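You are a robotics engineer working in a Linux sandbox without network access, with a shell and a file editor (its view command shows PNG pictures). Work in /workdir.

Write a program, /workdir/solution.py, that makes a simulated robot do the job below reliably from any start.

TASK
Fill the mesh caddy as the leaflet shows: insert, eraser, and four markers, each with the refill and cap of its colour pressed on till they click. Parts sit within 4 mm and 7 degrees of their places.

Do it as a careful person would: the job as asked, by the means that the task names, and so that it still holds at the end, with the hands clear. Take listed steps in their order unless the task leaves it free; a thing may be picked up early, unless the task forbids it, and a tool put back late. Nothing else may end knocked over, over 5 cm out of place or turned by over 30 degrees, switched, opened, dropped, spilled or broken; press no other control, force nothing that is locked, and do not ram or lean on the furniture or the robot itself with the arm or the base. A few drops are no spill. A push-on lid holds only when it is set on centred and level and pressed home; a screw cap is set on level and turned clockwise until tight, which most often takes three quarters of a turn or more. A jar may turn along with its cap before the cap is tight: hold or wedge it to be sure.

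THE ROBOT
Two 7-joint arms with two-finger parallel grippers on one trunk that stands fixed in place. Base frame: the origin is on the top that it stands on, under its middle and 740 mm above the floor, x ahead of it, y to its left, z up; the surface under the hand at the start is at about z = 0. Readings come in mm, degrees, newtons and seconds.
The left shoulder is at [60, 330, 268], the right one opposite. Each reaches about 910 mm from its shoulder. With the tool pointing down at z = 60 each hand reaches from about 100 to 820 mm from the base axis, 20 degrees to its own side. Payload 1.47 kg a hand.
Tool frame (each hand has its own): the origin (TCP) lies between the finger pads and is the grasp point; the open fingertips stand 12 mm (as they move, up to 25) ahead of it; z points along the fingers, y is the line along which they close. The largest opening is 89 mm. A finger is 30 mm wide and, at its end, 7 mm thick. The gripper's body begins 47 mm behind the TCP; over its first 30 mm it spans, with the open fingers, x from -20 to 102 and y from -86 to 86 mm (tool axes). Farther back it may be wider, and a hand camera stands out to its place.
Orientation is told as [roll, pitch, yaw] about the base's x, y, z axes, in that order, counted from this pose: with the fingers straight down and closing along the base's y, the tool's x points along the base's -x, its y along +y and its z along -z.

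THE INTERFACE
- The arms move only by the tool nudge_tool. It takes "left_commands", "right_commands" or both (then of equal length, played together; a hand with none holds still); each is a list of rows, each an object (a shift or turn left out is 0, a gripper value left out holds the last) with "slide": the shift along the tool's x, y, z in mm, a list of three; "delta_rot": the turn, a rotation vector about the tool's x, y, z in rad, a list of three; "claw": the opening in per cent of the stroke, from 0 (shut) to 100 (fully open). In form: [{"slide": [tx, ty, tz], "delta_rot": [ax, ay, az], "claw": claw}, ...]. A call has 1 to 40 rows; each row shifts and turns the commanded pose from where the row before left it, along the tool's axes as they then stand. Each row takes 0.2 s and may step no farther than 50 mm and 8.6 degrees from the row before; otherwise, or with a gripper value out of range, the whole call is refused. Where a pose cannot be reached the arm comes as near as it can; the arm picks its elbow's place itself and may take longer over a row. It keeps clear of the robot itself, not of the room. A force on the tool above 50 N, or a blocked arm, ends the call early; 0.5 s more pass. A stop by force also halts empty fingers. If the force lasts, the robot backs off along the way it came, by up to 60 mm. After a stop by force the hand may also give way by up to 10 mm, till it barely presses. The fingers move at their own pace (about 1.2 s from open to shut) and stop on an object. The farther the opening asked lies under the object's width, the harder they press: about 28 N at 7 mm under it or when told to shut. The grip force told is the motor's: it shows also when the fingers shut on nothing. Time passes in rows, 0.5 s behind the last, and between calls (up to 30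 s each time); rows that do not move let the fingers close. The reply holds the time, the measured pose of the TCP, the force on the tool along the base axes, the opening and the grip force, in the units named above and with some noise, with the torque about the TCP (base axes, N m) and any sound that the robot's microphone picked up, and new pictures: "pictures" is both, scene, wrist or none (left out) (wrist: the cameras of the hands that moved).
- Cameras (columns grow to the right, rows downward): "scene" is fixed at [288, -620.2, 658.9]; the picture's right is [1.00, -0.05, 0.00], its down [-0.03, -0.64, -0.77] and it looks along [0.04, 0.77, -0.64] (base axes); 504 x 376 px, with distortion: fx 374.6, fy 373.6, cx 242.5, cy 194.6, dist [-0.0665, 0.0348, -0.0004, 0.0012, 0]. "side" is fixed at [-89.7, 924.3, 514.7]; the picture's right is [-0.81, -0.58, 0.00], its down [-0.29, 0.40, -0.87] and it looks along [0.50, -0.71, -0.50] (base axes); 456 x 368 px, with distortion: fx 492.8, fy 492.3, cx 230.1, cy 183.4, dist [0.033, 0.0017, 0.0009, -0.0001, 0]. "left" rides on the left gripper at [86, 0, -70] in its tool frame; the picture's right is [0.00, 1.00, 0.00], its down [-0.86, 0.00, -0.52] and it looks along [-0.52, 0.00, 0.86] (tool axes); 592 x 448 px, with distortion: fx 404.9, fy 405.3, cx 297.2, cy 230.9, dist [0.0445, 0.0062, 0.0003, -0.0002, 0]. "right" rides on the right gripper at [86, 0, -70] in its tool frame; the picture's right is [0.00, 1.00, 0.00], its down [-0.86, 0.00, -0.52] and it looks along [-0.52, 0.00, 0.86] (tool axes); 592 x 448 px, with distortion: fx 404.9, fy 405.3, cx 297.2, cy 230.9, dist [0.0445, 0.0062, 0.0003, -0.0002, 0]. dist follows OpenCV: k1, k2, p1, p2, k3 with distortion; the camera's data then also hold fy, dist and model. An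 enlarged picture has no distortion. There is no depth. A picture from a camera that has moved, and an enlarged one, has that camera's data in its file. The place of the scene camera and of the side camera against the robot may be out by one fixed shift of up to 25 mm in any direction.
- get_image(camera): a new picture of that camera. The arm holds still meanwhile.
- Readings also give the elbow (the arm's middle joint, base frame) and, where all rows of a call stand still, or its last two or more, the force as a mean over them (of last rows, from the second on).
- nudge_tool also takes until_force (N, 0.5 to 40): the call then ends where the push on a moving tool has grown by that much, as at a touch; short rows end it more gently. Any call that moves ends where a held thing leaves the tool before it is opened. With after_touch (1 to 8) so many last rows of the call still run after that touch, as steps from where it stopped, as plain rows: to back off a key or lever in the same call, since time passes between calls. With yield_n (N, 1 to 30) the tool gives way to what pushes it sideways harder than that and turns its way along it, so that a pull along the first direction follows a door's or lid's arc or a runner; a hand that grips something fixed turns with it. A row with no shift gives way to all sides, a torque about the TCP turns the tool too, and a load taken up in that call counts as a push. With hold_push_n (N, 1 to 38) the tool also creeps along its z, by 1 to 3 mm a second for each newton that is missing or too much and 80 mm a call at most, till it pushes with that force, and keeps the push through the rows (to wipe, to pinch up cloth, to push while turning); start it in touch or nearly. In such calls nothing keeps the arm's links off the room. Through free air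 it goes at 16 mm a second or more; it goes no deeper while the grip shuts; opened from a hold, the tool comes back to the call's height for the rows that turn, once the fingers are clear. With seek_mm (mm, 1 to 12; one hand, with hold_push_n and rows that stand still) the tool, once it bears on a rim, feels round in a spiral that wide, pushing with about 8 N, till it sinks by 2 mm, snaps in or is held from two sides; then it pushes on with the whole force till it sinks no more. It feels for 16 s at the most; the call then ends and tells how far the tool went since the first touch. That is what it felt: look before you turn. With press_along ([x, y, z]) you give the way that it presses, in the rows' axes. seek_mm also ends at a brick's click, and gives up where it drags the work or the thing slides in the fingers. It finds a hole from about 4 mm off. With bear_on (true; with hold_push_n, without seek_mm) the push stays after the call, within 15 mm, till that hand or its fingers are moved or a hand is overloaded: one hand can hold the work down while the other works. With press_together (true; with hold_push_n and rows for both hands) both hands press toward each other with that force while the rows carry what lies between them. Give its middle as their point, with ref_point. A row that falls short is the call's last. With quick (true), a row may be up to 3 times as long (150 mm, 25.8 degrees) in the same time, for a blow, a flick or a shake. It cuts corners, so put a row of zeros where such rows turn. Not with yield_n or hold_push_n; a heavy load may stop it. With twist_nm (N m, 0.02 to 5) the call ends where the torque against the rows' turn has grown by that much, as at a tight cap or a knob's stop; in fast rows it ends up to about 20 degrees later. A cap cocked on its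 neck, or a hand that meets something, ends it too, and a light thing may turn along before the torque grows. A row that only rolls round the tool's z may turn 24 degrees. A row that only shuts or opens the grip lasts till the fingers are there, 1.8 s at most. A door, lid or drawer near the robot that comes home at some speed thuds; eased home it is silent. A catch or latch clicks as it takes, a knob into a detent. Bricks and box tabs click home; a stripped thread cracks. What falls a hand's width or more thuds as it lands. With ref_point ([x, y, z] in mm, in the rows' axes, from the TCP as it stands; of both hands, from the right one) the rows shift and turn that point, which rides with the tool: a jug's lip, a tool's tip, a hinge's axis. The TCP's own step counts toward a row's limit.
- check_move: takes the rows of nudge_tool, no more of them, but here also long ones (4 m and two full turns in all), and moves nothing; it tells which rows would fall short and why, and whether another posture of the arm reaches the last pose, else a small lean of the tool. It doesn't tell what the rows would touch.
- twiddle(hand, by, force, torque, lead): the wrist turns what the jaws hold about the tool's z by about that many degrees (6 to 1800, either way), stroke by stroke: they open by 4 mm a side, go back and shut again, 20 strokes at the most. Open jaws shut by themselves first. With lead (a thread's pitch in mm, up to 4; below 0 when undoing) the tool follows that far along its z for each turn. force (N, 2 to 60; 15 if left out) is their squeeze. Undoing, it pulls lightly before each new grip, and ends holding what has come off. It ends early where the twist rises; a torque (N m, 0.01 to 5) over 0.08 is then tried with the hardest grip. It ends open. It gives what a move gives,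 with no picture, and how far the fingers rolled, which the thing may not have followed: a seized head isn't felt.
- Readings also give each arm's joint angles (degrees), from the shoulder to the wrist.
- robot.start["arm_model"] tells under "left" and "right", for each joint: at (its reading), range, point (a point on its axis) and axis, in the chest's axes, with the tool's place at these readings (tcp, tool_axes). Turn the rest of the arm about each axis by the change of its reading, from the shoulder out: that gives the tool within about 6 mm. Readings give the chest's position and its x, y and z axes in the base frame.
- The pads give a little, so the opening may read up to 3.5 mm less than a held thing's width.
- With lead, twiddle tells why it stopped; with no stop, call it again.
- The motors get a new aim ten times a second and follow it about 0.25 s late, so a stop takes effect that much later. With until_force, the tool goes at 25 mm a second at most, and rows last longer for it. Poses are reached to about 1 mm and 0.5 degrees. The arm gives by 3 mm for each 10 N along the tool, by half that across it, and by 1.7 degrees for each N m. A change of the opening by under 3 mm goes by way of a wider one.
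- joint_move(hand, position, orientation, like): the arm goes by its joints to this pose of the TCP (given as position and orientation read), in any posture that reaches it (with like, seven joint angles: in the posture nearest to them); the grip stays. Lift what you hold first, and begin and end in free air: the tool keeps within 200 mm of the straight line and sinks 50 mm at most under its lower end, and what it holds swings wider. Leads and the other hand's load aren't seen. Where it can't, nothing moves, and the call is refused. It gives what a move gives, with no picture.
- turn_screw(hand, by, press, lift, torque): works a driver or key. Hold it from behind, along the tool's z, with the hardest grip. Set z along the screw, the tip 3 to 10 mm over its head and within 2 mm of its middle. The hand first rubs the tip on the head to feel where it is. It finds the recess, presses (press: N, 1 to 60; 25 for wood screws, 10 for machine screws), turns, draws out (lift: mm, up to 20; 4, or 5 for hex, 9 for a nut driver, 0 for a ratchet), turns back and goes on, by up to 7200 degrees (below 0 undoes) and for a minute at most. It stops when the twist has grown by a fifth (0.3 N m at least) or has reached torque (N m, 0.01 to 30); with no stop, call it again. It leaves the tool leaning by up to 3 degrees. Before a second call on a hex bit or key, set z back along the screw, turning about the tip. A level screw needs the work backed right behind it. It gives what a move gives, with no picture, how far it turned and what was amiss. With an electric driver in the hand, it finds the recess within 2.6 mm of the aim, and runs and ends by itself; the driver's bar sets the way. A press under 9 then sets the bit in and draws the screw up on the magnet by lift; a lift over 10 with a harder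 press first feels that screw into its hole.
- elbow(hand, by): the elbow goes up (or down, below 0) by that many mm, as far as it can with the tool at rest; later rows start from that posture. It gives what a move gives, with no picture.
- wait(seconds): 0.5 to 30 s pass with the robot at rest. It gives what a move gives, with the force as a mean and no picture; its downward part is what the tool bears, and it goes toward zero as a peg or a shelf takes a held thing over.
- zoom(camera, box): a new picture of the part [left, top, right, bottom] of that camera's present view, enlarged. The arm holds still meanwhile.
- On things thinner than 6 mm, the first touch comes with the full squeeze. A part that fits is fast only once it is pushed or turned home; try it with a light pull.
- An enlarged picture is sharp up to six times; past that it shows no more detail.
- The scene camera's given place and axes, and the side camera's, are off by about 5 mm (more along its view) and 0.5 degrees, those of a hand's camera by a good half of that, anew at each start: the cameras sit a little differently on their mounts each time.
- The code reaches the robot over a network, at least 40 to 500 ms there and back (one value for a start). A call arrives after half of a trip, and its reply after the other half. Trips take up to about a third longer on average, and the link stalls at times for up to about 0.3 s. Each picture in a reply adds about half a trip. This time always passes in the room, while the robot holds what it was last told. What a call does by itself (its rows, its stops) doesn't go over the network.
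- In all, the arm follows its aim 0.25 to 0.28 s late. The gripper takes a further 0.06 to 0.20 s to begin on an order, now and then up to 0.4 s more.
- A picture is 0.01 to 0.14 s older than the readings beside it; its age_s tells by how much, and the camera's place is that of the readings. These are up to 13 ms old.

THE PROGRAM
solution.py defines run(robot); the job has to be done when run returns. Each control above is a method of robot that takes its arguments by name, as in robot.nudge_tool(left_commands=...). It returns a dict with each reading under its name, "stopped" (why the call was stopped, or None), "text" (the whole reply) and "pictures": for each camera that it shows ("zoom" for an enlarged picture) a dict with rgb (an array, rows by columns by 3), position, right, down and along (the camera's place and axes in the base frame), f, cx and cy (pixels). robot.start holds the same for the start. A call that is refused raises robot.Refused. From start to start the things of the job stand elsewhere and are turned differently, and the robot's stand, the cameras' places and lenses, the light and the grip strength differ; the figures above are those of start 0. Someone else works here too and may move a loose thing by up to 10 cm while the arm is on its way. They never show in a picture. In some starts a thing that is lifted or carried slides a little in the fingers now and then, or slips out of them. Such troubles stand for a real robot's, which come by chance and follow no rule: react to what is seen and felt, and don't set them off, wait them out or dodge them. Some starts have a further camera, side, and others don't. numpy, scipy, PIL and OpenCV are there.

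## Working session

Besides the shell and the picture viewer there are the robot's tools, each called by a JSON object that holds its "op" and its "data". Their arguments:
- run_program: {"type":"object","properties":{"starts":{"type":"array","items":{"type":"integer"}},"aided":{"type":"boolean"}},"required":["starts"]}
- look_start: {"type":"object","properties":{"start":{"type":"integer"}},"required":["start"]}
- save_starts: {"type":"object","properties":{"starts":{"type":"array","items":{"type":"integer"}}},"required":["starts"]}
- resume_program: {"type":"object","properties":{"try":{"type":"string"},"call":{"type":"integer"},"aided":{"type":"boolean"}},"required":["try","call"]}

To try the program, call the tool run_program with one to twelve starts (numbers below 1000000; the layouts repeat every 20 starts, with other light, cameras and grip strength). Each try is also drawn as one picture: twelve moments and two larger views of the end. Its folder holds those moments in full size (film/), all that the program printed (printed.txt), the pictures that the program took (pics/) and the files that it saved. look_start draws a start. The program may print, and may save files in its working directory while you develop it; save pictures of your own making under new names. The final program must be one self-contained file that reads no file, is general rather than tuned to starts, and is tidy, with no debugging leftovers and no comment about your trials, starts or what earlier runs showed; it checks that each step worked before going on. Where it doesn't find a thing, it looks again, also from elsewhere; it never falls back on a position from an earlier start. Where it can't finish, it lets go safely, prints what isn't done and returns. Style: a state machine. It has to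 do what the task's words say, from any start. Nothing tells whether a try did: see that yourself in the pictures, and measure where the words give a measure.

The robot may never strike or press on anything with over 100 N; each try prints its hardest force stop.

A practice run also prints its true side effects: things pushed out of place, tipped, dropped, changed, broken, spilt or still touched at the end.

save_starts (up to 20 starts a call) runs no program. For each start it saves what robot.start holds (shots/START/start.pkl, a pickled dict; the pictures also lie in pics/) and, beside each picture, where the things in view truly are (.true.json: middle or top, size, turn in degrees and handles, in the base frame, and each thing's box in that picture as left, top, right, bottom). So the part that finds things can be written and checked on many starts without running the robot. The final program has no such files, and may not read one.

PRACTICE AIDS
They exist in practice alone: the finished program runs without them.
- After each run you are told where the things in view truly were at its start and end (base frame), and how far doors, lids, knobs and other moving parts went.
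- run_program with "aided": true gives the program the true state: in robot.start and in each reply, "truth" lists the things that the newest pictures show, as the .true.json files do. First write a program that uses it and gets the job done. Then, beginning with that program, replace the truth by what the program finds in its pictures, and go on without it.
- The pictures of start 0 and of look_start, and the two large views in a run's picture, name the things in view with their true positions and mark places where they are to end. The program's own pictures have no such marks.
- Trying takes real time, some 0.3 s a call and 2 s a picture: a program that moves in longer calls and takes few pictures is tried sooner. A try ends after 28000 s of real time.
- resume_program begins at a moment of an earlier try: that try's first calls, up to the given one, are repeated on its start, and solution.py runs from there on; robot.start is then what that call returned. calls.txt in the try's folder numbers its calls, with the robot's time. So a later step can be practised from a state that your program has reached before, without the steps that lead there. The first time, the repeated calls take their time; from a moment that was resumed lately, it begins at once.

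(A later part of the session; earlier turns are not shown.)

```bash
cd /workdir && cat src/p3_motion.py
```

```text
# ---------------------------------------------------------------------- arms

MAST = [Thing('mast', pose=frame(), pieces=[drum(50, [(0, 0), (55, 0)]), drum(42, [(55, 0), (92, 0)]),
                                            block(200, 56, 92, 116, 6, at=(-20, 0))]),
        Thing('mast', pose=frame([-8, 0, 100]) @ turn(Y, -14), pieces=[drum(22, [(0, 0), (800, 0)])])]
DESK_TOP = Thing('desk', pose=frame(), pieces=[block(3000, 3000, -50, 0)])
# Boxes stand in the back corners; the hand keeps out of them as far as its work allows.
BACK_CORNERS = Thing('corners', pose=frame(), pieces=[block(300, 500, 0, 95, at=(670, y)) for y in (-520, 520)])
WALL = Thing('wall', pose=frame([880, 0, 0]), pieces=[block(300, 3000, 0, 1500)])
SAFE_HEIGHT = 150
# The spheres that stand for the upper arm, the forearm and the wrist.
LINK_RADII = np.array([62, 58, 58, 62, 62] + [50, 46, 44, 44, 44, 44] + [52, 42, 42, 42.])
FOREARM = slice(5, 11)


class Arm:
    """Kinematics of one arm, for many postures at once."""

    def __init__(self, model, chest):
        self.zero, self.limits = np.array(model['at']), np.array(model['range'])
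        self.points = apply(chest, np.array(model['point']))
        self.axes = unit(np.array(model['axis']) @ chest[:3, :3].T)
        self.tool = chest @ from_axes(model['tcp'], *model['tool_axes'])
        self.shoulder = self.points[0]
        self.column = Thing('column', pose=frame(self.shoulder * [1, 1, 0]), pieces=[
            drum(66, [(0, 0), (15, 0)]), drum(48, [(15, 0), (self.shoulder[2], 0)])])
        # At rest the arm points outwards, with the tool down and well above the desk.
        self.rest = np.array([0., -10, 0, 110, 0, 80, 0])
        ahead = self.forward(self.rest[None])[0][0, :3, 3] - self.shoulder
        outward = 90 * np.sign(self.shoulder[1]) - np.degrees(np.arctan2(ahead[1], ahead[0]))
        self.rest[0] = outward * np.sign(self.axes[0, 2])

    def forward(self, postures):
        """The tool's poses, and a point on each joint's axis and its direction."""
        link = np.tile(np.eye(4), (len(postures), 1, 1))
        points, axes = [], []
        for point, axis, angle in zip(self.points, self.axes, np.radians(postures - self.zero).T):
            points.append(link[:, :3, :3] @ point + link[:, :3, 3])
            axes.append(link[:, :3, :3] @ axis)
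            joint = np.tile(np.eye(4), (len(postures), 1, 1))
            joint[:, :3, :3] = Rotation.from_rotvec(np.outer(angle, axis)).as_matrix()
            joint[:, :3, 3] = point - joint[:, :3, :3] @ point
            link = link @ joint
        return link @ self.tool, np.stack(points, 1), np.stack(axes, 1)

    def solve(self, poses, postures, rounds):
        """Postures that reach the poses with the third joint as given, and which of them do."""
        postures, free = postures.copy(), [0, 1, 3, 4, 5, 6]
        for _ in range(rounds):
            tools, points, axes = self.forward(postures)
            spin = poses[:, :3, :3] @ np.swapaxes(tools[:, :3, :3], 1, 2)
            error = np.c_[(poses - tools)[:, :3, 3] / 300, Rotation.from_matrix(spin).as_rotvec()]
            levers = np.cross(axes, tools[:, None, :3, 3] - points) / 300
            rates = np.concatenate([levers, axes], 2)[:, free]
            step = np.linalg.solve(rates @ np.swapaxes(rates, 1, 2) + 1e-3 * np.eye(6),
                                   rates @ error[..., None])[..., 0]
            step /= np.maximum(np.abs(step).max(1, keepdims=True) / 0.5, 1)
            postures[:, free] += np.degrees(step)
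        postures[:, ::2] = (postures[:, ::2] + 180) % 360 - 180
        return postures, np.linalg.norm(error, axis=1) < 3e-3

    def seeds(self, poses):
        """For each pose some elbow-up postures to start the search from."""
        styles = np.array([(0, -10, elbow, 120, *wrist, 0) for elbow in (0, -35, 35)
                           for wrist in ((0, 75), (100, 45), (-100, 45), (140, -45))], float)
        poses = np.repeat(poses, len(styles), 0)
        postures = np.tile(styles, (len(poses) // len(styles), 1))
        wrist = poses[:, :3, 3] - 240 * poses[:, :3, 2] - self.shoulder
        bearing = np.degrees(np.arctan2(wrist[:, 1], wrist[:, 0]))
        postures[:, 0] = bearing * np.sign(self.axes[0, 2]) - postures[:, 2]
        tools, _, axes = self.forward(postures)
        sine = np.sum(np.cross(tools[:, :3, 1], poses[:, :3, 1]) * axes[:, 6], 1)
        postures[:, 6] = np.degrees(np.arctan2(sine, np.sum(tools[:, :3, 1] * poses[:, :3, 1], 1)))
        return postures, len(styles)

    def slack(self, postures):
        return np.minimum(postures - self.limits[:, 0], self.limits[:, 1] - postures).min(-1)

    def links(self, postures):
        """The tool's poses and the centres of the spheres that stand for the links."""
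        tools, points, axes = self.forward(postures)
        shoulder, upper, elbow, wrist, flange = (points[:, i] for i in (0, 2, 3, 4, 6))
        bend = wrist + axes[:, 4] * np.sum((elbow - wrist) * axes[:, 4], 1, keepdims=True)
        centres = [*np.linspace(shoulder, upper, 4), elbow, *np.linspace(bend, wrist, 7),
                   *np.linspace(flange - 105 * tools[:, :3, 2], flange - 15 * tools[:, :3, 2], 3)]
        return tools, np.stack(centres, 1)


def sphere_gap(centres, radii, others, other_radii):
    apart = np.linalg.norm(centres[..., :, None, :] - others[..., None, :, :], axis=-1)
    return (apart - radii[:, None] - other_radii).min((-1, -2))


# A path lists the poses of a tool on its way down: high, near and at the work.
Plan = namedtuple('Plan', 'cost posture path')


def paths_to(works, rise, spheres, slant=0, climb=30):
    """Paths down to the poses (n, 4, 4); the upper leg may slant along the tool."""
    near = works.copy()
    near[:, :3, 3] += rise
    lowest = (apply(near, spheres[:, :3])[..., 2] - spheres[:, 3]).min(-1, keepdims=True)
    high = near.copy()
    high[:, :3, 3] += np.maximum(SAFE_HEIGHT - lowest, climb) * (Z - slant * works[:, :3, 2] * [1, 1, 0])
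    return np.stack([high, near, works], 1)


def swept(paths, gripper, load=None):
    """The centres and radii of the spheres along each path; a load counts down to the near pose."""
    legs = [np.linspace(paths[:, i], paths[:, i + 1], 5, axis=1)[:, 1:] for i in range(paths.shape[1] - 1)]
    poses = np.concatenate([paths[:, :1], *legs], 1)
    sets = [(poses, gripper)] + ([] if load is None else [(poses[:, :5], load)])
    return (np.concatenate([apply(at, spheres[:, :3]).reshape(len(paths), -1, 3) for at, spheres in sets], 1),
            np.concatenate([np.tile(spheres[:, 3], at.shape[1]) for at, spheres in sets]))


def swinging(part, hold):
    """The spheres of a held part in the tool frame; a box that is held by one end may swing."""
    by_end = part.kind not in ROUND and abs(inverse(hold)[0, 3]) > 30
    return np.vstack([part.spheres(turn(Y, swing) @ hold) for swing in ((-45, 0, 45) if by_end else (0,))])


def rows_between(start, end, step):
    """Rows for nudge_tool that lead in a straight line from one pose to the other."""
    way = untwist(inverse(start) @ end)
    count = int(np.ceil(max(np.linalg.norm(way[:3]) / step, np.linalg.norm(way[3:]) / 6, 1)))
    return [{'slide': (way[:3] @ turn(way[3:], i / count)[:3, :3] / count).tolist(),
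             'delta_rot': np.radians(way[3:] / count).tolist()} for i in range(count)]


class Hand:
    """One arm with its gripper and camera."""

    def __init__(self, desk, side):
        self.desk, self.side = desk, side
        start = desk.readings
        self.arm = Arm(start['arm_model'][side],
                       from_axes(start['chest position'], *start['chest axes']))
        self.mirror = np.array([1, np.sign(self.arm.shoulder[1]), 1])
        self.trim = np.eye(4)       # from the read pose to the one that the camera reports
        self.mount = np.eye(4)      # from the reported pose of the camera to its true one
        self.calibrated = False
        self.random = np.random.default_rng(0)
        self.arrival = None         # the posture in which the arm last came to its work
        self.shunned = np.zeros((0, 7))     # such postures that did not serve
        self.aim = self.pose        # where the last order leads
        self.path = []              # the way by which the hand came down
        self.load, self.hold = None, None   # the thing in the fingers, its pose in the tool frame

    def read(self, name):
        return np.array(self.desk.readings[f'{self.side}_{name}'], float)

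    @property
    def pose(self):
        rotation = Rotation.from_euler('xyz', self.read('orientation'), degrees=True)
        return frame(self.read('position'), rotation.as_matrix()) @ TOOL_DOWN @ self.trim

    @property
    def opening(self):
        return float(self.read('width'))

    @property
    def posture(self):
        return self.read('joint angles')

    @property
    def other(self):
        return next(hand for hand in self.desk.hands if hand is not self)

    def spheres(self):
        """The gripper and its load as rows of (x, y, z, radius) in the tool frame."""
        spheres = gripper_spheres(self.opening)
        return np.vstack([swinging(self.load, self.hold), spheres]) if self.load else spheres

    def view(self, enlarged=1):
        """A picture with the arm at rest; it also tells where the tool is better than the readings do."""
        self.desk.call('wait', seconds=0.5)
        half = np.array(self.desk.robot.start['pictures'][self.side]['rgb'].shape[1::-1]) / 2
        box = np.r_[half - half / enlarged, half + half / enlarged].round().astype(int)
        reply = self.desk.robot.zoom(camera=self.side, box=box.tolist())
        view = View(reply['pictures']['zoom'], self)
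        self.trim = self.trim @ inverse(self.pose) @ view.tool
        return view

    # Planning

    def robot_gap(self, postures, spheres, other_posture):
        """The least gap between the moving parts of this arm and the rest of the robot."""
        tools, links = self.arm.links(postures)
        hand, radii = apply(tools, spheres[:, :3]), spheres[:, 3]
        outer = np.concatenate([links[:, FOREARM.start:], hand], 1)
        outer_radii = np.r_[LINK_RADII[FOREARM.start:], radii]
        other_tool, other_links = self.other.arm.links(other_posture[None])
        other_body = self.other.spheres()[-BODY_SPHERES:]
        return np.min([
            clearance([self.arm.column, *MAST], outer, outer_radii),
            clearance([self.other.arm.column], outer, outer_radii + 30),
            sphere_gap(outer[:, 5:], outer_radii[5:], links[:, :3], LINK_RADII[:3] - 8),
            sphere_gap(hand, radii, links[:, FOREARM], LINK_RADII[FOREARM]),
            sphere_gap(np.concatenate([links, hand[:, ::-3]], 1), np.r_[LINK_RADII, radii[::-3]] + 55,
                       np.concatenate([other_links, apply(other_tool, other_body[:, :3])], 1),
                       np.r_[LINK_RADII, other_body[:, 3] + 30])], 0)

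    def crowding(self, paths, gripper, load=None, ignore=None, margin=1):
        """For each path a cost for passing close to things; infinite where it touches any."""
        centres, radii = swept(paths, gripper, load)
        middle = paths[..., :3, 3].mean((0, 1))
        span = np.linalg.norm(centres - middle, axis=-1).max() + 70
        nearby = [thing for thing in (*self.desk.obstacles(ignore), *MAST) if thing.distance(middle) < span]
        gaps = np.array([np.full(len(paths), 40), *(clearance([thing], centres, radii, 40) for thing in nearby)])
        costs = (np.sum(30 / (np.maximum(gaps, 0) + 2) - 30 / 42, 0)
                 + 0.3 * (10 - clearance([BACK_CORNERS], centres, radii, 10)))
        return np.where((gaps.min(0) >= margin) & ((centres[..., 2] - radii).min(1) > 0.5), costs, np.inf)

    def plan(self, paths, costs, gripper, load=None, ignore=None, margin=1):
        """Plans for the paths (n, k, 4, 4) that the arm can follow without touching, cheapest first."""
        costs = costs + self.crowding(paths, gripper, load, ignore, margin)
        order, plans = np.argsort(costs)[:np.isfinite(costs).sum()], []
        while len(order) and len(plans) < 8:
            batch, order = order[:40], order[40:]
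            plans += self.postures_for(paths[batch], costs[batch], gripper, self.desk.obstacles(ignore))
        return sorted(plans, key=lambda plan: plan.cost)

    def postures_for(self, paths, costs, gripper, obstacles):
        postures, styles = self.arm.seeds(paths[:, -1])
        rows = np.repeat(np.arange(len(paths)), styles)
        worst = np.zeros(len(rows))
        # With a load the arm does not pass from one bend of the wrist to the other.
        bend = -1 if self.load and self.posture[5] < 0 else 1
        for stage in reversed(range(paths.shape[1])):
            first = stage == paths.shape[1] - 1
            solved, good = self.arm.solve(paths[rows, stage], postures, 22 if first else 9)
            good &= (self.arm.slack(solved) > 5) & (first | (np.abs(solved - postures).max(1) < 50))
            rows, postures, worst = rows[good], solved[good], worst[good]
            if not len(rows):
                return []
            links = self.arm.links(postures)[1]
            room = np.minimum(clearance(obstacles, links, LINK_RADII),
                              (links[..., 2] - LINK_RADII).min(1))
            gap = self.robot_gap(postures, gripper, self.other.arm.rest)
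            strain = (200 / np.maximum(room, 1)
                      + 100 / (np.maximum(gap, 0) + 4) + 0.5 * np.maximum(45 - gap, 0)
                      + 60 / self.arm.slack(postures) + np.abs(postures) @ [0, 0, 0.06, 0, 0.02, 0, 0]
                      + 150 / np.maximum(postures[:, 3] - 20, 1)
                      + np.interp(bend * postures[:, 5], [10, 35], [30, 0]))
            good = (room > 8) & (gap > 2)
            rows, postures, worst = rows[good], postures[good], np.maximum(worst, strain)[good]
            if not len(rows):
                return []
        failures = np.sum(np.abs(postures[:, None] - self.shunned).max(-1) < 15, 1)
        total = costs[rows] + worst + 0.01 * np.abs(postures - self.posture).sum(1) + 10 * failures
        best = [min(np.flatnonzero(rows == row), key=total.__getitem__)
                for row in np.unique(rows[failures < 5])]
        return [Plan(total[i], postures[i], paths[rows[i]]) for i in best]

    def room(self, postures):
        """For each posture the gaps to the things and to the robot, less those wanted in a sweep."""
        (tools, links), spheres = self.arm.links(postures), self.spheres()
        to_things = clearance([*self.desk.obstacles(), DESK_TOP, BACK_CORNERS],
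                              np.concatenate([links, apply(tools, spheres[:, :3])], 1),
                              np.r_[LINK_RADII, spheres[:, 3]])
        return np.c_[to_things - 30, self.robot_gap(postures, spheres, self.other.posture) - 12]

    def sweep_is_free(self, start, end, least):
        """Whether the joints can turn evenly from one posture to the other."""
        postures = np.linspace(start, end, int(np.abs(end - start).max() / 3) + 3)
        track = self.arm.forward(postures)[0][:, :3, 3]
        chord = unit(track[-1] - track[0])
        swing = np.linalg.norm(track - track[0] - np.outer((track - track[0]) @ chord, chord), axis=1)
        return (swing.max() < 170 and track[:, 2].min() > min(track[0, 2], track[-1, 2]) - 35
                and np.all(self.room(postures) >= least))

    def route(self, goal, direct):
        """Postures that lead to the goal by free sweeps, if there are any."""
        start, random = self.posture, self.random
        least = np.minimum(self.room(np.array([start, goal])).min(0) - 2, 0)
        if direct and self.sweep_is_free(start, goal, least):
            return [goal]
        for spread in np.linspace(5, 40, 120):
            stops = np.linspace(start, goal, random.integers(3, 5))
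            stops[1:-1] += random.normal(0, spread, 7) * [1, 1, 0.3, 1, 0.5, 1, 0.5]
            if (self.arm.slack(stops[1:-1]).min() > 5 and self.room(stops[1:-1]).min() > 0
                    and all(self.sweep_is_free(*leg, least) for leg in zip(stops, stops[1:]))):
                return list(stops[1:])
        return []

    # Moving

    def travel(self, plans):
        """Go to the high end of the first of the plans that the robot accepts."""
        self.withdraw()
        for plan, direct in ((plan, direct) for direct in (True, False, False) for plan in plans[:6]):
            route, self.arrival = self.route(plan.posture, direct), plan.posture
            with suppress(self.desk.robot.Refused):
                for posture in route[:-1]:
                    self.swing(self.arm.forward(posture[None])[0][0], posture)
                if route:
                    self.swing(plan.path[0], plan.posture)
                    if self.can_follow(plan.path):
                        self.path = plan.path
                        return
            self.shun()
        raise Trouble(f'the {self.side} arm finds no way to the work')

    def shun(self):
        """Make later plans prefer another way to the work than the last one."""
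        self.shunned = np.vstack([self.shunned, self.arrival])

    def visit(self, poses, costs, margin=1):
        """Go to the best of the poses; to a low one from above."""
        paths = paths_to(poses, 0, self.spheres(), climb=0)[:, :2]
        self.travel(self.plan(paths, costs, self.spheres(), margin=margin))
        if self.path[0][2, 3] > self.path[1][2, 3] + 1:
            self.slide(self.path[1])

    def parked(self):
        return np.abs(self.posture - self.arm.rest)[:2].max() < 15

    def park(self):
        if not self.parked():
            rests = np.array([np.r_[self.arm.rest[:6], roll] for roll in (self.posture[6] * 0.9, 0)])
            poses = self.arm.forward(rests)[0]
            self.travel([Plan(0, rest, pose[None]) for rest, pose in zip(rests, poses)])

    def swing(self, pose, posture):
        orientation = Rotation.from_matrix((pose @ TOOL_DOWN)[:3, :3]).as_euler('xyz', degrees=True)
        reply = self.desk.call('joint_move', hand=self.side, position=pose[:3, 3].tolist(),
                               orientation=orientation.tolist(), like=posture.tolist())
        self.aim = self.pose if reply['stopped'] else pose
        if reply['stopped']:
            raise Trouble(f'the {self.side} arm was stopped on its way')

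    def nudge(self, rows, **options):
        return self.desk.call('nudge_tool', **{f'{self.side}_commands': rows}, **options)

    def can_follow(self, path):
        rows = [row for start, end in zip(path, path[1:]) for row in rows_between(start, end, 20)]
        return len(rows) <= 1 or 'would fall short' not in self.desk.robot.check_move(
            **{f'{self.side}_commands': rows})['text']

    def slide(self, target, step=25, guard=None, lead=(0, 0, 0)):
        """Move straight to the target; False if a touch of `guard` newtons ended the move.

        `lead` is added to the order to make up for the arm's giving way.
        """
        rows = rows_between(self.aim, frame(lead) @ target, step)
        options = {'until_force': guard} if guard else {}
        for first in range(0, len(rows), 40):
            reply = self.nudge(rows[first:first + 40], **options)
            if 'out of reach' in reply['text'] or (reply['stopped'] and not guard):
                self.aim = self.pose
                raise Trouble(f'a move of the {self.side} hand ended early')
            if reply['stopped']:
                way = unit(target[:3, 3] - self.aim[:3, 3])
                self.aim = frame(way * (way @ (self.pose - target)[:3, 3])) @ target
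                return False
        self.aim = target
        return True

    def settle(self, points, tolerance=0.4):
        """Take out the arm's error, as measured at points of the tool frame.

        The arm ignores tiny orders, so each correction goes by way of a short rise.
        """
        up = 2 * self.aim[2, :3]
        for _ in range(6):
            if np.abs((apply(self.aim, points) - apply(self.pose, points)) * [1, 1, 0.5]).max() < tolerance:
                return
            error = 0.7 * untwist(inverse(self.pose) @ self.aim)
            self.nudge([{'slide': (error[:3] + up).tolist(), 'delta_rot': np.radians(error[3:]).tolist()},
                        {'slide': (-up).tolist()}])

    def open_to(self, opening):
        if abs(opening - self.opening) > 1:
            self.nudge([{'claw': float(np.clip(100 * opening / FULL_OPENING, 0, 100))}])

    def rise(self, height):
        """Go straight up until nothing of the hand and its load is under that height."""
        spheres = self.spheres()
        lift = height - (apply(self.aim, spheres[:, :3])[:, 2] - spheres[:, 3]).min()
        if lift > 2:
            self.slide(frame(lift * Z) @ self.aim)

    def withdraw(self):
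        """Go back up the way that the hand came down."""
        path, self.path = self.path, []
        for pose, step in reversed(list(zip(path, (20, 8)))):
            if pose[2, 3] > self.aim[2, 3] + 1:
                self.slide(pose, step)
```

```bash
cd /workdir && cat src/p4_desk.py
```

```text
# ---------------------------------------------------------------------- desk

# Rounds of camera places with the spots that they look at, for the left hand.
STATIONS = [
    [((330, 440, 440), (330, 440, 0)), ((360, 170, 440), (380, 170, 0)), ((270, 100, 430), (200, 100, 0))],
    [((230, 170, 400), (90, 170, 0)), ((240, 500, 400), (130, 470, 0))],
    [((350, 60, 440), (520, 60, 0)), ((420, 430, 440), (520, 430, 0)), ((330, 560, 440), (330, 660, 0))],
]
# What stands in for the things that have not been found yet.
UNSEEN = Thing('unseen', pose=frame([400, 0, 0]), pieces=[block(600, 1400, 0, 140)])
UNSEEN_LEAFLET = Thing('unseen', pose=frame([700, 0, 0]), pieces=[block(300, 1400, 0, 270)])


def camera_poses(position, spot, pan=0):
    """Tool poses that put the camera there, looking at or beside the spot, for each roll of the picture."""
    first = along(position, unit(np.subtract(spot, position)), X)
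    cameras = np.array([first @ turn(Z, roll) @ turn(Y, pan) for roll in range(0, 360, 15)])
    return cameras @ inverse(CAMERA_ON_TOOL)


class Desk:
    """The robot's hands and latest readings, and what is known of the things on the desk."""

    def __init__(self, robot):
        self.robot, self.readings, self.sounds = robot, robot.start, []
        self.hands = [Hand(self, side) for side in ('left', 'right')]
        self.leaflet, self.rack = Thing('leaflet', 'white'), Thing('rack', 'white')
        self.caddy, self.insert = Thing('caddy', 'black'), Thing('insert', 'black')
        self.eraser = Thing('eraser', 'yellow')
        self.barrels, self.refills, self.caps = (
            [Thing(kind, colour) for colour in COLOURS] for kind in ROUND)
        black, red, blue, green = self.refills
        # In the order of the search: each thing found helps to tell the later ones.
        self.things = [self.leaflet, self.caddy, self.insert, self.eraser, *self.caps, *self.barrels,
                       red, self.rack, green, blue, black]
        self.seats = {}         # what a thing sits in, and its pose there
        self.last_poses = {}    # where lost things were
        self.strays = set()     # parts that have fallen and may lie in any way
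        self.doubtful = set()   # strays and lying caps that have not had a close look yet
        self.views = []         # the pictures of the latest survey
        self.measured = False   # whether the caddy's pose is known exactly

    def call(self, control, **arguments):
        self.readings = getattr(self.robot, control)(**arguments)
        if self.readings.get('heard'):
            self.sounds.append(str(self.readings['heard']))
        return self.readings

    # What is known

    def known(self, ignore=None):
        return [thing for thing in self.things if thing.pose is not None and thing is not ignore]

    def unknown(self):
        loads = [hand.load for hand in self.hands]
        return [thing for thing in self.things
                if thing.pose is None and thing not in self.seats and thing not in loads]

    def missing(self):
        return [thing for thing in self.unknown() if thing not in (self.leaflet, self.rack)]

    def obstacles(self, ignore=None):
        return ([*self.known(ignore), WALL] + [UNSEEN] * bool(self.missing())
                + [UNSEEN_LEAFLET] * (self.leaflet.pose is None))

    def scenery(self, thing):
        """What may hide the thing or stand behind it in a picture."""
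        return [*self.known(thing), *MAST, *(hand.arm.column for hand in self.hands)]

    def open_scenery(self, thing):
        """Like scenery, for a part that may lie in the caddy and show through its mesh."""
        plate = Thing('caddy', 'black', self.caddy.pose, self.caddy.pieces[:1])
        return [plate if other is self.caddy else other for other in self.scenery(thing)]

    def riders(self, thing, pose=np.eye(4)):
        """Copies of all that sits in the thing, posed in its frame."""
        return [copy for rider, (base, seat) in self.seats.items() if base is thing
                for copy in (rider.at(pose @ seat), *self.riders(rider, pose @ seat))]

    def put(self, thing, pose):
        """Note a thing's pose, or None for one that is lost or taken; what sits in it goes along."""
        if pose is None and thing.pose is not None:
            self.last_poses[thing] = thing.pose
        if pose is not None and thing in self.seats:
            base = self.seats[thing][0]
            self.seats[thing] = base, inverse(base.pose) @ pose
        thing.pose = pose
        self.measured &= thing is not self.caddy
        for rider, (base, seat) in list(self.seats.items()):
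            if base is thing:
                self.put(rider, None if pose is None else pose @ seat)

    def seat(self, thing, base, pose):
        self.seats[thing] = base, pose
        self.strays.discard(thing)
        self.put(thing, None if base.pose is None else base.pose @ pose)

    def unseat(self, thing):
        self.seats.pop(thing, None)
        self.put(thing, None)

    def free_poses(self, part, stance, near):
        """Poses like `stance` on open parts of the desk near a point, if that stance is on the desk."""
        if apply(stance, part.vertices)[:, 2].min() > 2:
            return [stance]
        spots = np.mgrid[240:421:20, -460:461:20, :1].reshape(3, -1).T
        room = clearance(self.scenery(part), spots[:, None] + 20 * Z, 0, part.size.max() / 2 + 70)
        room -= 0.05 * np.abs(spots[:, 1]) + 0.1 * np.linalg.norm(spots - near, axis=1)
        poses = np.array([frame(spot) for spot in spots])
        here = frame(-part.at(stance).centre * [1, 1, 0]) @ stance
        yaws = (0,) if part.kind in ROUND and abs(stance[2, 2]) > 0.9 else (0, 45, -45, 90, -90, 135, -135, 180)
        return [poses[i] @ turn(Z, yaw) @ here for i in distinct(part, poses, room, 5, 100) for yaw in yaws]

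    # Looking

    def absent(self, thing, view, seen=SEEN):
        """Whether the view ought to show the thing, or what sits in it, and does not."""
        expected = False
        for member in (thing, *(self.seats if thing is self.caddy else ())):
            match = confirm(member, view, self.scenery(member), 4 if view.hand.calibrated else 10)[1]
            if match.share > seen and match.support > LOST:
                return False
            expected |= match.share > seen
        return expected

    def review(self, view):
        """Correct the poses of the loose things that the view shows; return those that are gone."""
        gone = []
        for thing in self.known(self.leaflet):
            if thing not in (*self.seats, *self.strays) and unit(view.pose[:3, 3] - thing.centre)[2] > 0.4:
                others = self.scenery(thing)
                trial, match = follow(thing, view, others)
                if match.share <= SEEN or match.support <= LOST:
                    if self.absent(thing, view):
                        gone.append(thing)
                elif view.hand.calibrated:
                    if match.support > max(view.match(thing, others, 3).support + 0.2, FOUND):
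                        self.put(thing, trial.pose)
        for thing in gone:
            self.put(thing, None)
        return gone

    def hints(self, thing):
        standing = [refill for refill in self.refills
                    if refill.pose is not None and refill.upright and refill not in self.seats]
        if thing is self.leaflet:
            return leaflet_poses()
        if thing is self.rack and standing:
            return rack_poses(standing[0])
        if thing.kind == 'refill' and self.rack.pose is not None:
            return slot_poses(self.rack)
        if thing in self.last_poses and thing.kind not in ROUND:
            return poses_around(thing.at(self.last_poses[thing]), 112, 7, 42, 6)
        return ()

    def search(self, views, needed):
        for thing in 2 * self.unknown():
            if thing.pose is None:
                pose, quality = find(thing, views, self.scenery(thing), self.hints(thing), self.riders(thing))
                if quality > (FOUND if thing is self.rack else needed):
                    self.put(thing, pose)
                    self.doubtful.discard(thing)
                    if thing in self.strays or (thing.kind == 'cap' and not thing.upright):
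                        self.doubtful.add(thing)

    def search_fallen(self):
        """Look for the missing parts in every pose; what they hide may be found after them."""
        views = [view for view in self.views if view.hand.calibrated]
        for part in self.missing():
            if part is not self.caddy:
                pose, quality = find_fallen(part, views, self.open_scenery(part))
                if quality > LOST:
                    self.put(part, pose)
                    self.strays.add(part)
                    self.doubtful.add(part)
                    self.search(self.views, FOUND)

    def look(self, hand):
        """Look from where the hand is; it is a trouble if something has been moved."""
        view = hand.view()
        gone = self.review(view)
        if gone:
            self.search([view], SURE)
            raise Trouble(f'the {gone[0].name} is not where it was')
        return view

    def survey(self):
        """Look over the desk from above, and from further places as long as something is missing."""
        self.views = []
        for stations, needed in zip(STATIONS, (FOUND + 0.12, FOUND + 0.06, FOUND)):
            for hand in sorted((hand for hand in self.hands if not hand.load), key=Hand.parked):
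                hand.other.park()
                hand.open_to(FULL_OPENING)
                for position, spot in np.array(stations) * hand.mirror:
                    poses = camera_poses(position, spot)
                    with suppress(Trouble):
                        hand.visit(poses, 8 * np.abs(poses[:, 0, 1]))
                        self.views.append(hand.view())
                        self.review(self.views[-1])
            self.search(self.views, needed)
            if not self.unknown():
                return
        self.search_fallen()
        if self.missing():
            raise Trouble(f'the {self.missing()[0].name} is nowhere to be seen')

    def circle(self, hand, spot, sights, slopes, enlarged=1):
        """Views of a spot from differing sides; `sights` lists their distances and pans."""
        hand.other.park()
        hand.open_to(FULL_OPENING)
        views, rays = [], [Z] + [Z + slope * heading(yaw) for slope in slopes for yaw in range(0, 360, 45)]
        for distance, pan in sights:
            poses = np.vstack([camera_poses(spot + distance * unit(ray), spot, pan) for ray in rays])
            taken = np.array([view.tool for view in views]).reshape(-1, 1, 4, 4)
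            alike = (np.sum(taken[..., :3, :3] * poses[:, :3, :3], (-1, -2)) + 1) / 4
            hand.visit(poses, 25 * np.sum(alike ** 4, 0) + 10 * (1 + poses[:, 2, 2]), margin=35)
            views.append(self.look(hand) if hand.calibrated and enlarged == 1 else hand.view(enlarged))
        hand.withdraw()
        return views

    def calibrate(self, hand):
        """Find how the camera sits on the hand, from near and far views of the insert's holes."""
        views = self.circle(hand, self.insert.point(0, 0, INSERT_HEIGHT),
                            [(290, 19), (185, -10), (185, 10), (290, -19), (185, 0), (185, 0)], (0.35, 0.7))
        trial, others = self.insert.at(self.insert.pose), self.scenery(self.insert)
        fit([trial], views, others, [16, 10, 6, 4, 3, 3, 3], hand=hand)
        if min(view.match(trial, others, 2.5).support for view in views) < FOUND:
            hand.mount = np.eye(4)
            self.put(self.caddy if self.insert in self.seats else self.insert, None)
            raise Trouble(f'the views of the {hand.side} camera do not agree')
        hand.calibrated = True
        for view in self.views:
            if view.hand is hand:
                self.review(view)
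        if self.caddy.pose is not None:
            self.put(self.insert, trial.pose)

    def measure_caddy(self, hand):
        """Find exactly where the caddy is; a big load will hide it from the camera."""
        views = self.circle(hand, self.caddy.centre, 3 * [(280, 0)], (0.25,))
        if self.refine(self.caddy, views, NEARLY_STILL, AROUND @ self.caddy.pose) < FOUND:
            self.put(self.caddy, None)
            raise Trouble('the caddy is not where it was')
        for rider in list(self.seats):
            self.refine(rider, views, SEATED)
        self.measured = True

    def locate(self, hand, part):
        """See exactly how a stray lies; it is a stray no more if it rests on the desk as usual."""
        views = self.circle(hand, part.centre, 4 * [(270, 0)], (0.4, 0.8), enlarged=1.25)
        others = self.open_scenery(part)
        pose, quality = find_fallen(part, views, others)
        rest, rest_quality = find(part, views, self.scenery(part))
        if rest_quality > FOUND and fit_looks(part.at(rest), views, others, ON_DESK)[1] > quality - 0.1:
            self.strays.remove(part)
            pose = rest
        elif quality < LOST:
            self.put(part, None)
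            raise Trouble(f'the {part.name} is not where it was')
        self.put(part, pose)

    def tell_ends(self, hand, cap):
        """Tell the closed end of a lying cap from the open one by its bevel."""
        views = self.circle(hand, cap.centre, 3 * [(200, 0)], (0.25, 0.5), enlarged=3)
        others, ways = self.open_scenery(cap), [cap.pose, cap.pose @ CAP_FLIPPED]
        trials = [[cap.at(pose) for _ in views] for pose in ways]
        for copies in trials:
            for trial, view in zip(copies, views):
                fit([trial], [view], others, view.reaches(trial, 5), LYING_STILL)
        supports = [np.mean([view.match(trial, others, 2, skip=19).support for trial, view in zip(copies, views)])
                    for copies in trials]
        if max(supports) < LOST:
            self.put(cap, None)
            raise Trouble(f'the {cap.name} is not where it was')
        self.put(cap, ways[np.argmax(supports)])

    def refine(self, thing, views, spread, starts=()):
        """Fit a thing closely to the views, also from other poses; return how well they bear it out."""
        others, tries = self.scenery(thing), []
        for start in (thing.pose, *starts):
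            trial = thing.at(start)
            fit([trial], views, others, views[-1].reaches(trial, 1.5 * spread[0]), spread)
            supports, shares = np.transpose([view.match(trial, others) for view in views])
            handicap = 0.004 * min(np.linalg.norm((start - thing.pose)[:3, 3]), 10)
            tries.append((supports @ shares / max(shares.sum(), 0.25) - handicap, trial.pose))
        quality, pose = max(tries, key=lambda result: result[0])
        if quality > FOUND:
            self.put(thing, pose)
        return quality

    def refine_hold(self, view):
        """See how the load sits in the fingers now: it may have slid or swung."""
        load, held, others = view.load, view.load.pose, self.scenery(None)
        pivot = view.tool @ frame((fingertip(view.hand.opening) - 10) * Z)

        def fitted(pose, spread):
            load.pose = pose
            fit([load], [view], others, view.reaches(load, 4), spread, pivot)
            return view.match(load, others, 3).support, load.pose

        def change(pose):
            return np.linalg.norm(apply(pose - held, load.vertices), axis=1).max()

        support, pose = fitted(held, GRIPPED)
        if support < FOUND or change(pose) > 2:
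            slides = np.mgrid[-15:16:3, :1, -9:22:3, :1, -40:41:4, :1].reshape(6, -1).T
            poses = pivot @ np.array([twist(slide) for slide in slides]) @ inverse(pivot) @ held
            starts = [held, *poses[distinct(load, poses, likeness(view, load, poses), 6, 4)]]
            tries = [(support, pose), *(fitted(start, SLIDING) for start in starts)]
            support, pose = max(tries, key=lambda result: result[0] - 0.01 * change(result[1]))
        load.pose = pose if support > LOST else held
        view.hand.hold = inverse(view.tool) @ load.pose
```

```bash
cd /workdir && sed -n 1,300p src/p5_job.py
```

```text
# ----------------------------------------------------------------------- job

# upright, lying: where along the part the pads take it, as a height and its growth with
# the tool's lean. entry: how far over its seat it first meets what takes it. inside: how
# far over its seat it is surely in. drops: how far over its seat it may be let go to keep
# the fingers clear. play: the step of a search for the hole.
Handling = namedtuple('Handling', 'upright lying entry inside drops play')
HANDLING = {
    'insert': Handling((38, 15), None, 40, 28, (2, 4, 6, 10), 0.8),
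    'barrel': Handling((62, 11), (54, 30), 52, 38, (0, 4, 10, 20), 2),
    'refill': Handling((67.7, 5), (76, 0), 66, 54, (0, 10, 25), 1.3),
    'cap': Handling((25, 0), (12, 21), 38, 12, (0,), 1.5),
    'eraser': Handling((18, 10), None, 20, 16, (), 1.5),
}
CLICKING = ('refill', 'cap')
FINGER_ROOM, COLUMN_ROOM, LIFT, HOVER = 10, 40, 45, 6
HARDEST_PUSH = 20
TOLERANCE = np.array([4, 4, 3, 5, 5, 5])
MOST_SETBACKS = 8
# Where to try next after meeting a rim, in steps of the play along the tool's x and y.
SEARCH = [(0, 0), (0, 0), (1, 0), (-1, 0), (0, 1), (0, -1), (2, 0), (-2, 0), (1, 1), (-1, -1), (1, -1), (-1, 1)]

Step = namedtuple('Step', 'part base seat')
# The plans by which a hand takes a part, and where it is to be laid aside if it cannot be seated.
Way = namedtuple('Way', 'hand plans aside')


def spins(part):
    """The turns about its axis that leave a part looking the same."""
    return np.array([turn(Z, angle) for angle in range(0, 360, 15 if part.kind in ROUND else 180)])


def span(part, hold):
    """How wide a part is between the pads; `hold` is its pose in the tool frame."""
    return part.size[2 if abs(hold[1, 2]) > 0.7 else 1]


def gripper_around(width):
    """The spheres of the gripper, both shut on a part of that width and opened from it."""
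    return np.vstack([gripper_spheres(width)[:-BODY_SPHERES], gripper_spheres(width + FINGER_ROOM)])


def top_grasp(width, tips, lean):
    """The tool's pose with the fingertips at a point; a lean below 0 brings the camera lower."""
    return frame(tips) @ turn(Y, lean) @ TOOL_DOWN @ frame(-fingertip(width) * Z)


def side_grasp(part, height, depth, lean, rolls=(0,)):
    """The tool's pose on a lying part with a corner of the pads `depth` under its axis, and its spins."""
    side = np.sign(lean)
    on_top = inverse(part.pose) @ along(part.pose[:3, 3], part.axis, side * Z + 0.001 * X)
    return (top_grasp(part.size[1], [-side * depth, 0, height], lean) @ frame(-side * PAD_HALF_WIDTH * X),
            np.array([on_top @ turn(Z, roll) for roll in rolls]))


def grasps(part):
    """The ways to take a part, cheapest first: a cost, the tool's pose on it, and its spins."""
    handling, width = HANDLING[part.kind], part.size[1]
    if part.upright:
        for cost, lean in ((0, 0), (2, -15), (4, 15), (5, -30), (9, 30), (10, -45), (16, 45), (18, -60)):
            height = np.dot(handling.upright, [1, abs(np.sin(np.radians(lean)))])
            yield cost, top_grasp(width, height * Z, lean), spins(part)
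    elif handling.lying:
        for cost, lean in ((0, -40), (1, -50), (2, -30), (3, -60), (6, -75), (10, -90), (16, 90), (16, 75)):
            height = np.dot(handling.lying, [1, abs(np.sin(np.radians(lean)))])
            yield cost, *side_grasp(part, height, width / 2 - 1.5, lean)


def spare_grasps(part):
    """Further ways to take a part; they do for laying it aside, not for seating it."""
    if part.kind not in ROUND:
        for up, across in product((X, -X, Y, -Y, Z, -Z), (Y, -Y, Z, -Z)):
            if part.pose[2, :3] @ up > 0.5 and up @ across == 0:
                axes = np.array([np.cross(across, up), across, up])
                length, width, height = np.abs(axes) @ part.size
                for lean, end in ((0, 0), (-20, 0), (20, 0), (0, -1), (0, 1), (-45, -1), (45, 1)):
                    tips = [end * (length / 2 - 16), 0, height / 2 - 16]
                    yield 15, from_axes(part.middle, *axes) @ top_grasp(width, tips, lean), np.eye(4)[None]
    elif not part.upright:
        tilt, reach = np.degrees(np.arccos(part.axis[2])), max((p.radius, p.high) for p in part.pieces)[1]
        rolls, slant = (range(0, 360, 30), 40) if tilt > 150 else ((0, -18, 18, -36, 36), 25)
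        for place, side, lean in product(np.linspace(-1, 1, 5), (-1, 1), (0, -slant, slant)):
            height = np.interp(place, [-1, 1], [10, reach + 20])
            yield 15 + 8 * place ** 2, *side_grasp(part, height, part.size[1] / 6, side * (tilt + lean), rolls)


def stances(part):
    """The ways to set a part down: the one from which it is best taken, and those that lead to it."""
    lying = resting_poses(part)[1]
    ends = [frame(part.size[0] / 2 * Z) @ turn(Y, pitch) for pitch in (-90, 90)]
    handy, *others = {'cap': [frame(), lying], 'barrel': [lying], 'refill': [lying]}.get(part.kind, [frame(), *ends])
    return handy, [] if part.upright else others


def landings(step):
    """The poses, in the frame of its base, in which a part may be let go, with their costs."""
    if step.part.kind != 'eraser':
        return [(3 * drop, frame(drop * Z) @ step.seat) for drop in HANDLING[step.part.kind].drops]
    # The gripper has to lean away from the markers: the outer edge is set down first.
    edge = frame(-step.part.size[1] / 2 * Y)
    return [(roll - 16, step.seat @ frame(Y) @ edge @ turn(X, roll) @ inverse(edge))
            for roll in (16, 19, 22, 26)]


class Job:
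    """The state machine: each state is a method that returns the next state.

    begin -> survey -> choose, and from there for each part
        approach -> grip -> lift -> carry -> align -> lower
        -> press -> centre (refills and caps) -> release -> inspect -> choose
    until choose leads to finish. It turns to calibrate, measure or examine when
    something has to be known first. Any trouble leads to recover, and too many
    in a row lead to give_up.
    """

    def __init__(self, robot):
        desk = self.desk = Desk(robot)
        self.stages = [
            [Step(desk.insert, desk.caddy, frame([0, COMPARTMENT_Y, CADDY_FLOOR]))],
            [Step(barrel, desk.insert, frame(x * X)) for barrel, x in zip(desk.barrels, HOLES)],
            [Step(refill, barrel, frame((BARREL_LENGTH - REFILL_COLLAR) * Z))
             for refill, barrel in zip(desk.refills, desk.barrels)],
            [Step(cap, barrel, frame(BARREL_SHOULDER * Z)) for cap, barrel in zip(desk.caps, desk.barrels)],
            [Step(desk.eraser, desk.caddy, frame([0, TRAY_Y, CADDY_FLOOR]))],
        ]
        self.steps = {step.part: step for stage in self.stages for step in stage}
        self.done = set()
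        self.setbacks = 0       # since the last step was done
        self.step = self.hand = self.plans = None
        self.planned = None     # the part's pose for which the plans were made
        self.grasp = None       # the tool's pose in the frame of the part to be taken
        self.width = 0          # how wide the part is between the pads
        self.aside = None       # where the part is to be laid for a better grasp, if it has to be
        self.landing = None     # the part's pose in the frame of its base when it is let go
        self.misses = 0         # how often the part has met a rim
        self.unchecked = False  # whether the part has left the fingers and not been seen since

    def run(self):
        state = self.begin
        while state:
            try:
                state = state()
            except (Trouble, self.desk.robot.Refused) as trouble:
                print(f'Setback: {trouble}.')
                self.setbacks += 1
                state = self.recover if self.setbacks <= MOST_SETBACKS else self.give_up

    # Plans

    def plan_taking(self, hand, part, grasp, turns):
        gripper, load = gripper_around(span(part, inverse(grasp))), part.spheres(inverse(grasp))
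        works = part.pose @ turns @ grasp
        lifted = np.vstack([gripper, swinging(part, inverse(grasp))])
        paths = [paths_to(works, LIFT * Z, lifted, slant) for slant in (0, 1.2)]
        return hand.plan(np.vstack(paths), np.repeat([0., 3], len(works)), gripper,
                         None if self.needs_pressing(part) else load, part)

    def paths_to_seat(self, step, hold, poses):
        """The tool's paths for poses of the part in the frame of its base."""
        rise = HANDLING[step.part.kind].entry + HOVER - (poses[:, 2, 3] - step.seat[2, 3]).clip(0, 25)
        works = step.base.pose @ poses @ inverse(hold)
        return paths_to(works, np.outer(rise, step.base.axis), step.part.spheres(hold))

    def plan_seating(self, hand, step, hold):
        costs, poses = zip(*landings(step))
        turns = spins(step.part)
        paths = self.paths_to_seat(step, hold, np.vstack([pose @ turns for pose in poses]))
        return hand.plan(paths, np.repeat(costs, len(turns)), gripper_around(span(step.part, hold)),
                         step.part.spheres(hold), step.part)

    def plan_putting(self, hand, part, hold, pose):
        turns, drops = spins(part), np.array([0, 4, 10])
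        works = np.vstack([frame(drop * Z) @ pose @ turns @ inverse(hold) for drop in drops])
        gripper, load = gripper_around(span(part, hold)), part.spheres(hold)
        paths = paths_to(works, LIFT * Z, np.vstack([gripper, swinging(part, hold)]))
        clear = clearance([BACK_CORNERS], *swept(paths, gripper, load)) > 0
        return hand.plan(paths, np.where(clear, np.repeat(5. * drops, len(turns)), np.inf), gripper, load, part)

    def hands_for(self, part):
        """The nearer hand first; no camera can be calibrated while the insert is astray."""
        hands = [hand for hand in self.desk.hands if hand.calibrated or not self.desk.strays]
        return sorted(hands, key=lambda hand: -part.centre[1] * hand.mirror[1])

    def best_way(self, step):
        """The best way to take the part so that it can be seated, or None."""
        best, least = None, np.inf
        for hand in self.hands_for(step.part):
            for cost, grasp, turns in grasps(step.part):
                cost += 0.02 * np.linalg.norm(step.part.centre - hand.arm.shoulder)
                taking = cost + 20 < least and self.plan_taking(hand, step.part, grasp, turns)
                if taking and cost + taking[0].cost + 10 < least:
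                    in_seat = self.needs_pressing(step.part)
                    onward = taking if in_seat else self.plan_seating(hand, step, inverse(grasp))
                    if onward and cost + taking[0].cost + onward[0].cost < least:
                        best, least = Way(hand, taking, None), cost + taking[0].cost + onward[0].cost
        return best

    def ways_aside(self, part, asides):
        """The best way to take the part and set it down, for each of the poses that has one."""
        takings = [(cost + plans[0].cost, hand, inverse(grasp), plans)
                   for hand in self.hands_for(part) for cost, grasp, turns in (*grasps(part), *spare_grasps(part))
                   for plans in [self.plan_taking(hand, part, grasp, turns)] if plans]
        for aside in asides:
            best, least = None, np.inf
            for cost, hand, hold, plans in sorted(takings, key=lambda taking: taking[0]):
                putting = cost + 10 < least and self.plan_putting(hand, part, hold, aside)
                if putting and cost + putting[0].cost < least:
                    best, least = Way(hand, plans, aside), cost + putting[0].cost
            if best:
                yield best

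    def way_round(self, step):
        """A way to set the part down where it can be taken and seated, or stood up for that; or None."""
        part, pose = step.part, step.part.pose
        handy, others = stances(part)
        goals = self.desk.free_poses(part, handy, part.centre)
        halfway = [aside for stance in others for aside in self.desk.free_poses(part, stance, part.centre)]
        for way in self.ways_aside(part, goals + halfway):
            part.pose = way.aside
            onward = self.best_way(step) or (stances(part)[1] and any(self.ways_aside(part, goals)))
            part.pose = pose
            if onward:
                return way
        return None

    def place(self, thing):
        """Where a thing belongs, going by the caddy's pose alone."""
        step = self.steps.get(thing)
        return self.place(step.base) @ step.seat if step else thing.pose

    def open_steps(self):
        """What is left of the first unfinished stage, the seats that are hardest to reach first."""
        for stage in self.stages:
            steps = [step for step in stage if step.part not in self.done]
            if steps:
                side = sum(step.part.centre[1] for step in steps)
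                shoulder = self.desk.hands[int(side < 0)].arm.shoulder
                return sorted(steps, key=lambda step: -np.linalg.norm(self.place(step.part)[:3, 3] - shoulder))
        return []

    # Checks

    def holds_part(self):
        return -6 < self.hand.opening - self.width < 4.5

    def check_grip(self):
        if not self.holds_part():
            raise Trouble(f'the {self.step.part.name} is not in the fingers')

    def needs_pressing(self, part):
        """Whether a marker's part stands in its seat already, though not home."""
        return part in self.desk.seats and part.kind in ROUND

    def clicked(self):
        return any(word in sound for sound in self.desk.sounds for word in ('snap', 'click'))

    def height_over_seat(self):
        seat = self.step.base.pose @ self.step.seat
        return (self.hand.pose @ self.hand.hold - seat)[:3, 3] @ self.step.base.axis

    def come_down(self, pose):
        if not self.hand.slide(pose, 5, guard=5):
            self.hand.shun()
            raise Trouble(f'the {self.hand.side} hand met something on its way down')

    def assume_seated(self):
        """A part that has left the fingers is first looked for in its seat."""
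        self.hand.load, self.unchecked = None, True
        self.desk.seat(*self.step)

    def let_go(self):
        """Lower the part until it touches something, and leave it there."""
        hand = self.hand
        high = hand.aim
        with suppress(Trouble):
            hand.slide(frame(-high[2, 3] * Z) @ high, 5, guard=3)
        hand.open_to(hand.opening + FINGER_ROOM)
        hand.load = None
        hand.slide(high)

    # States

    def begin(self):
        for hand in self.desk.hands:
            hand.rise(290)
        return self.survey

    def survey(self):
        self.desk.survey()
        return self.resume()

    def choose(self):
        """Pick the next part, the hand for it and the way to take it."""
        if self.desk.missing():
            return self.survey
        if self.unchecked:
            return self.revisit
        steps = self.open_steps()
```

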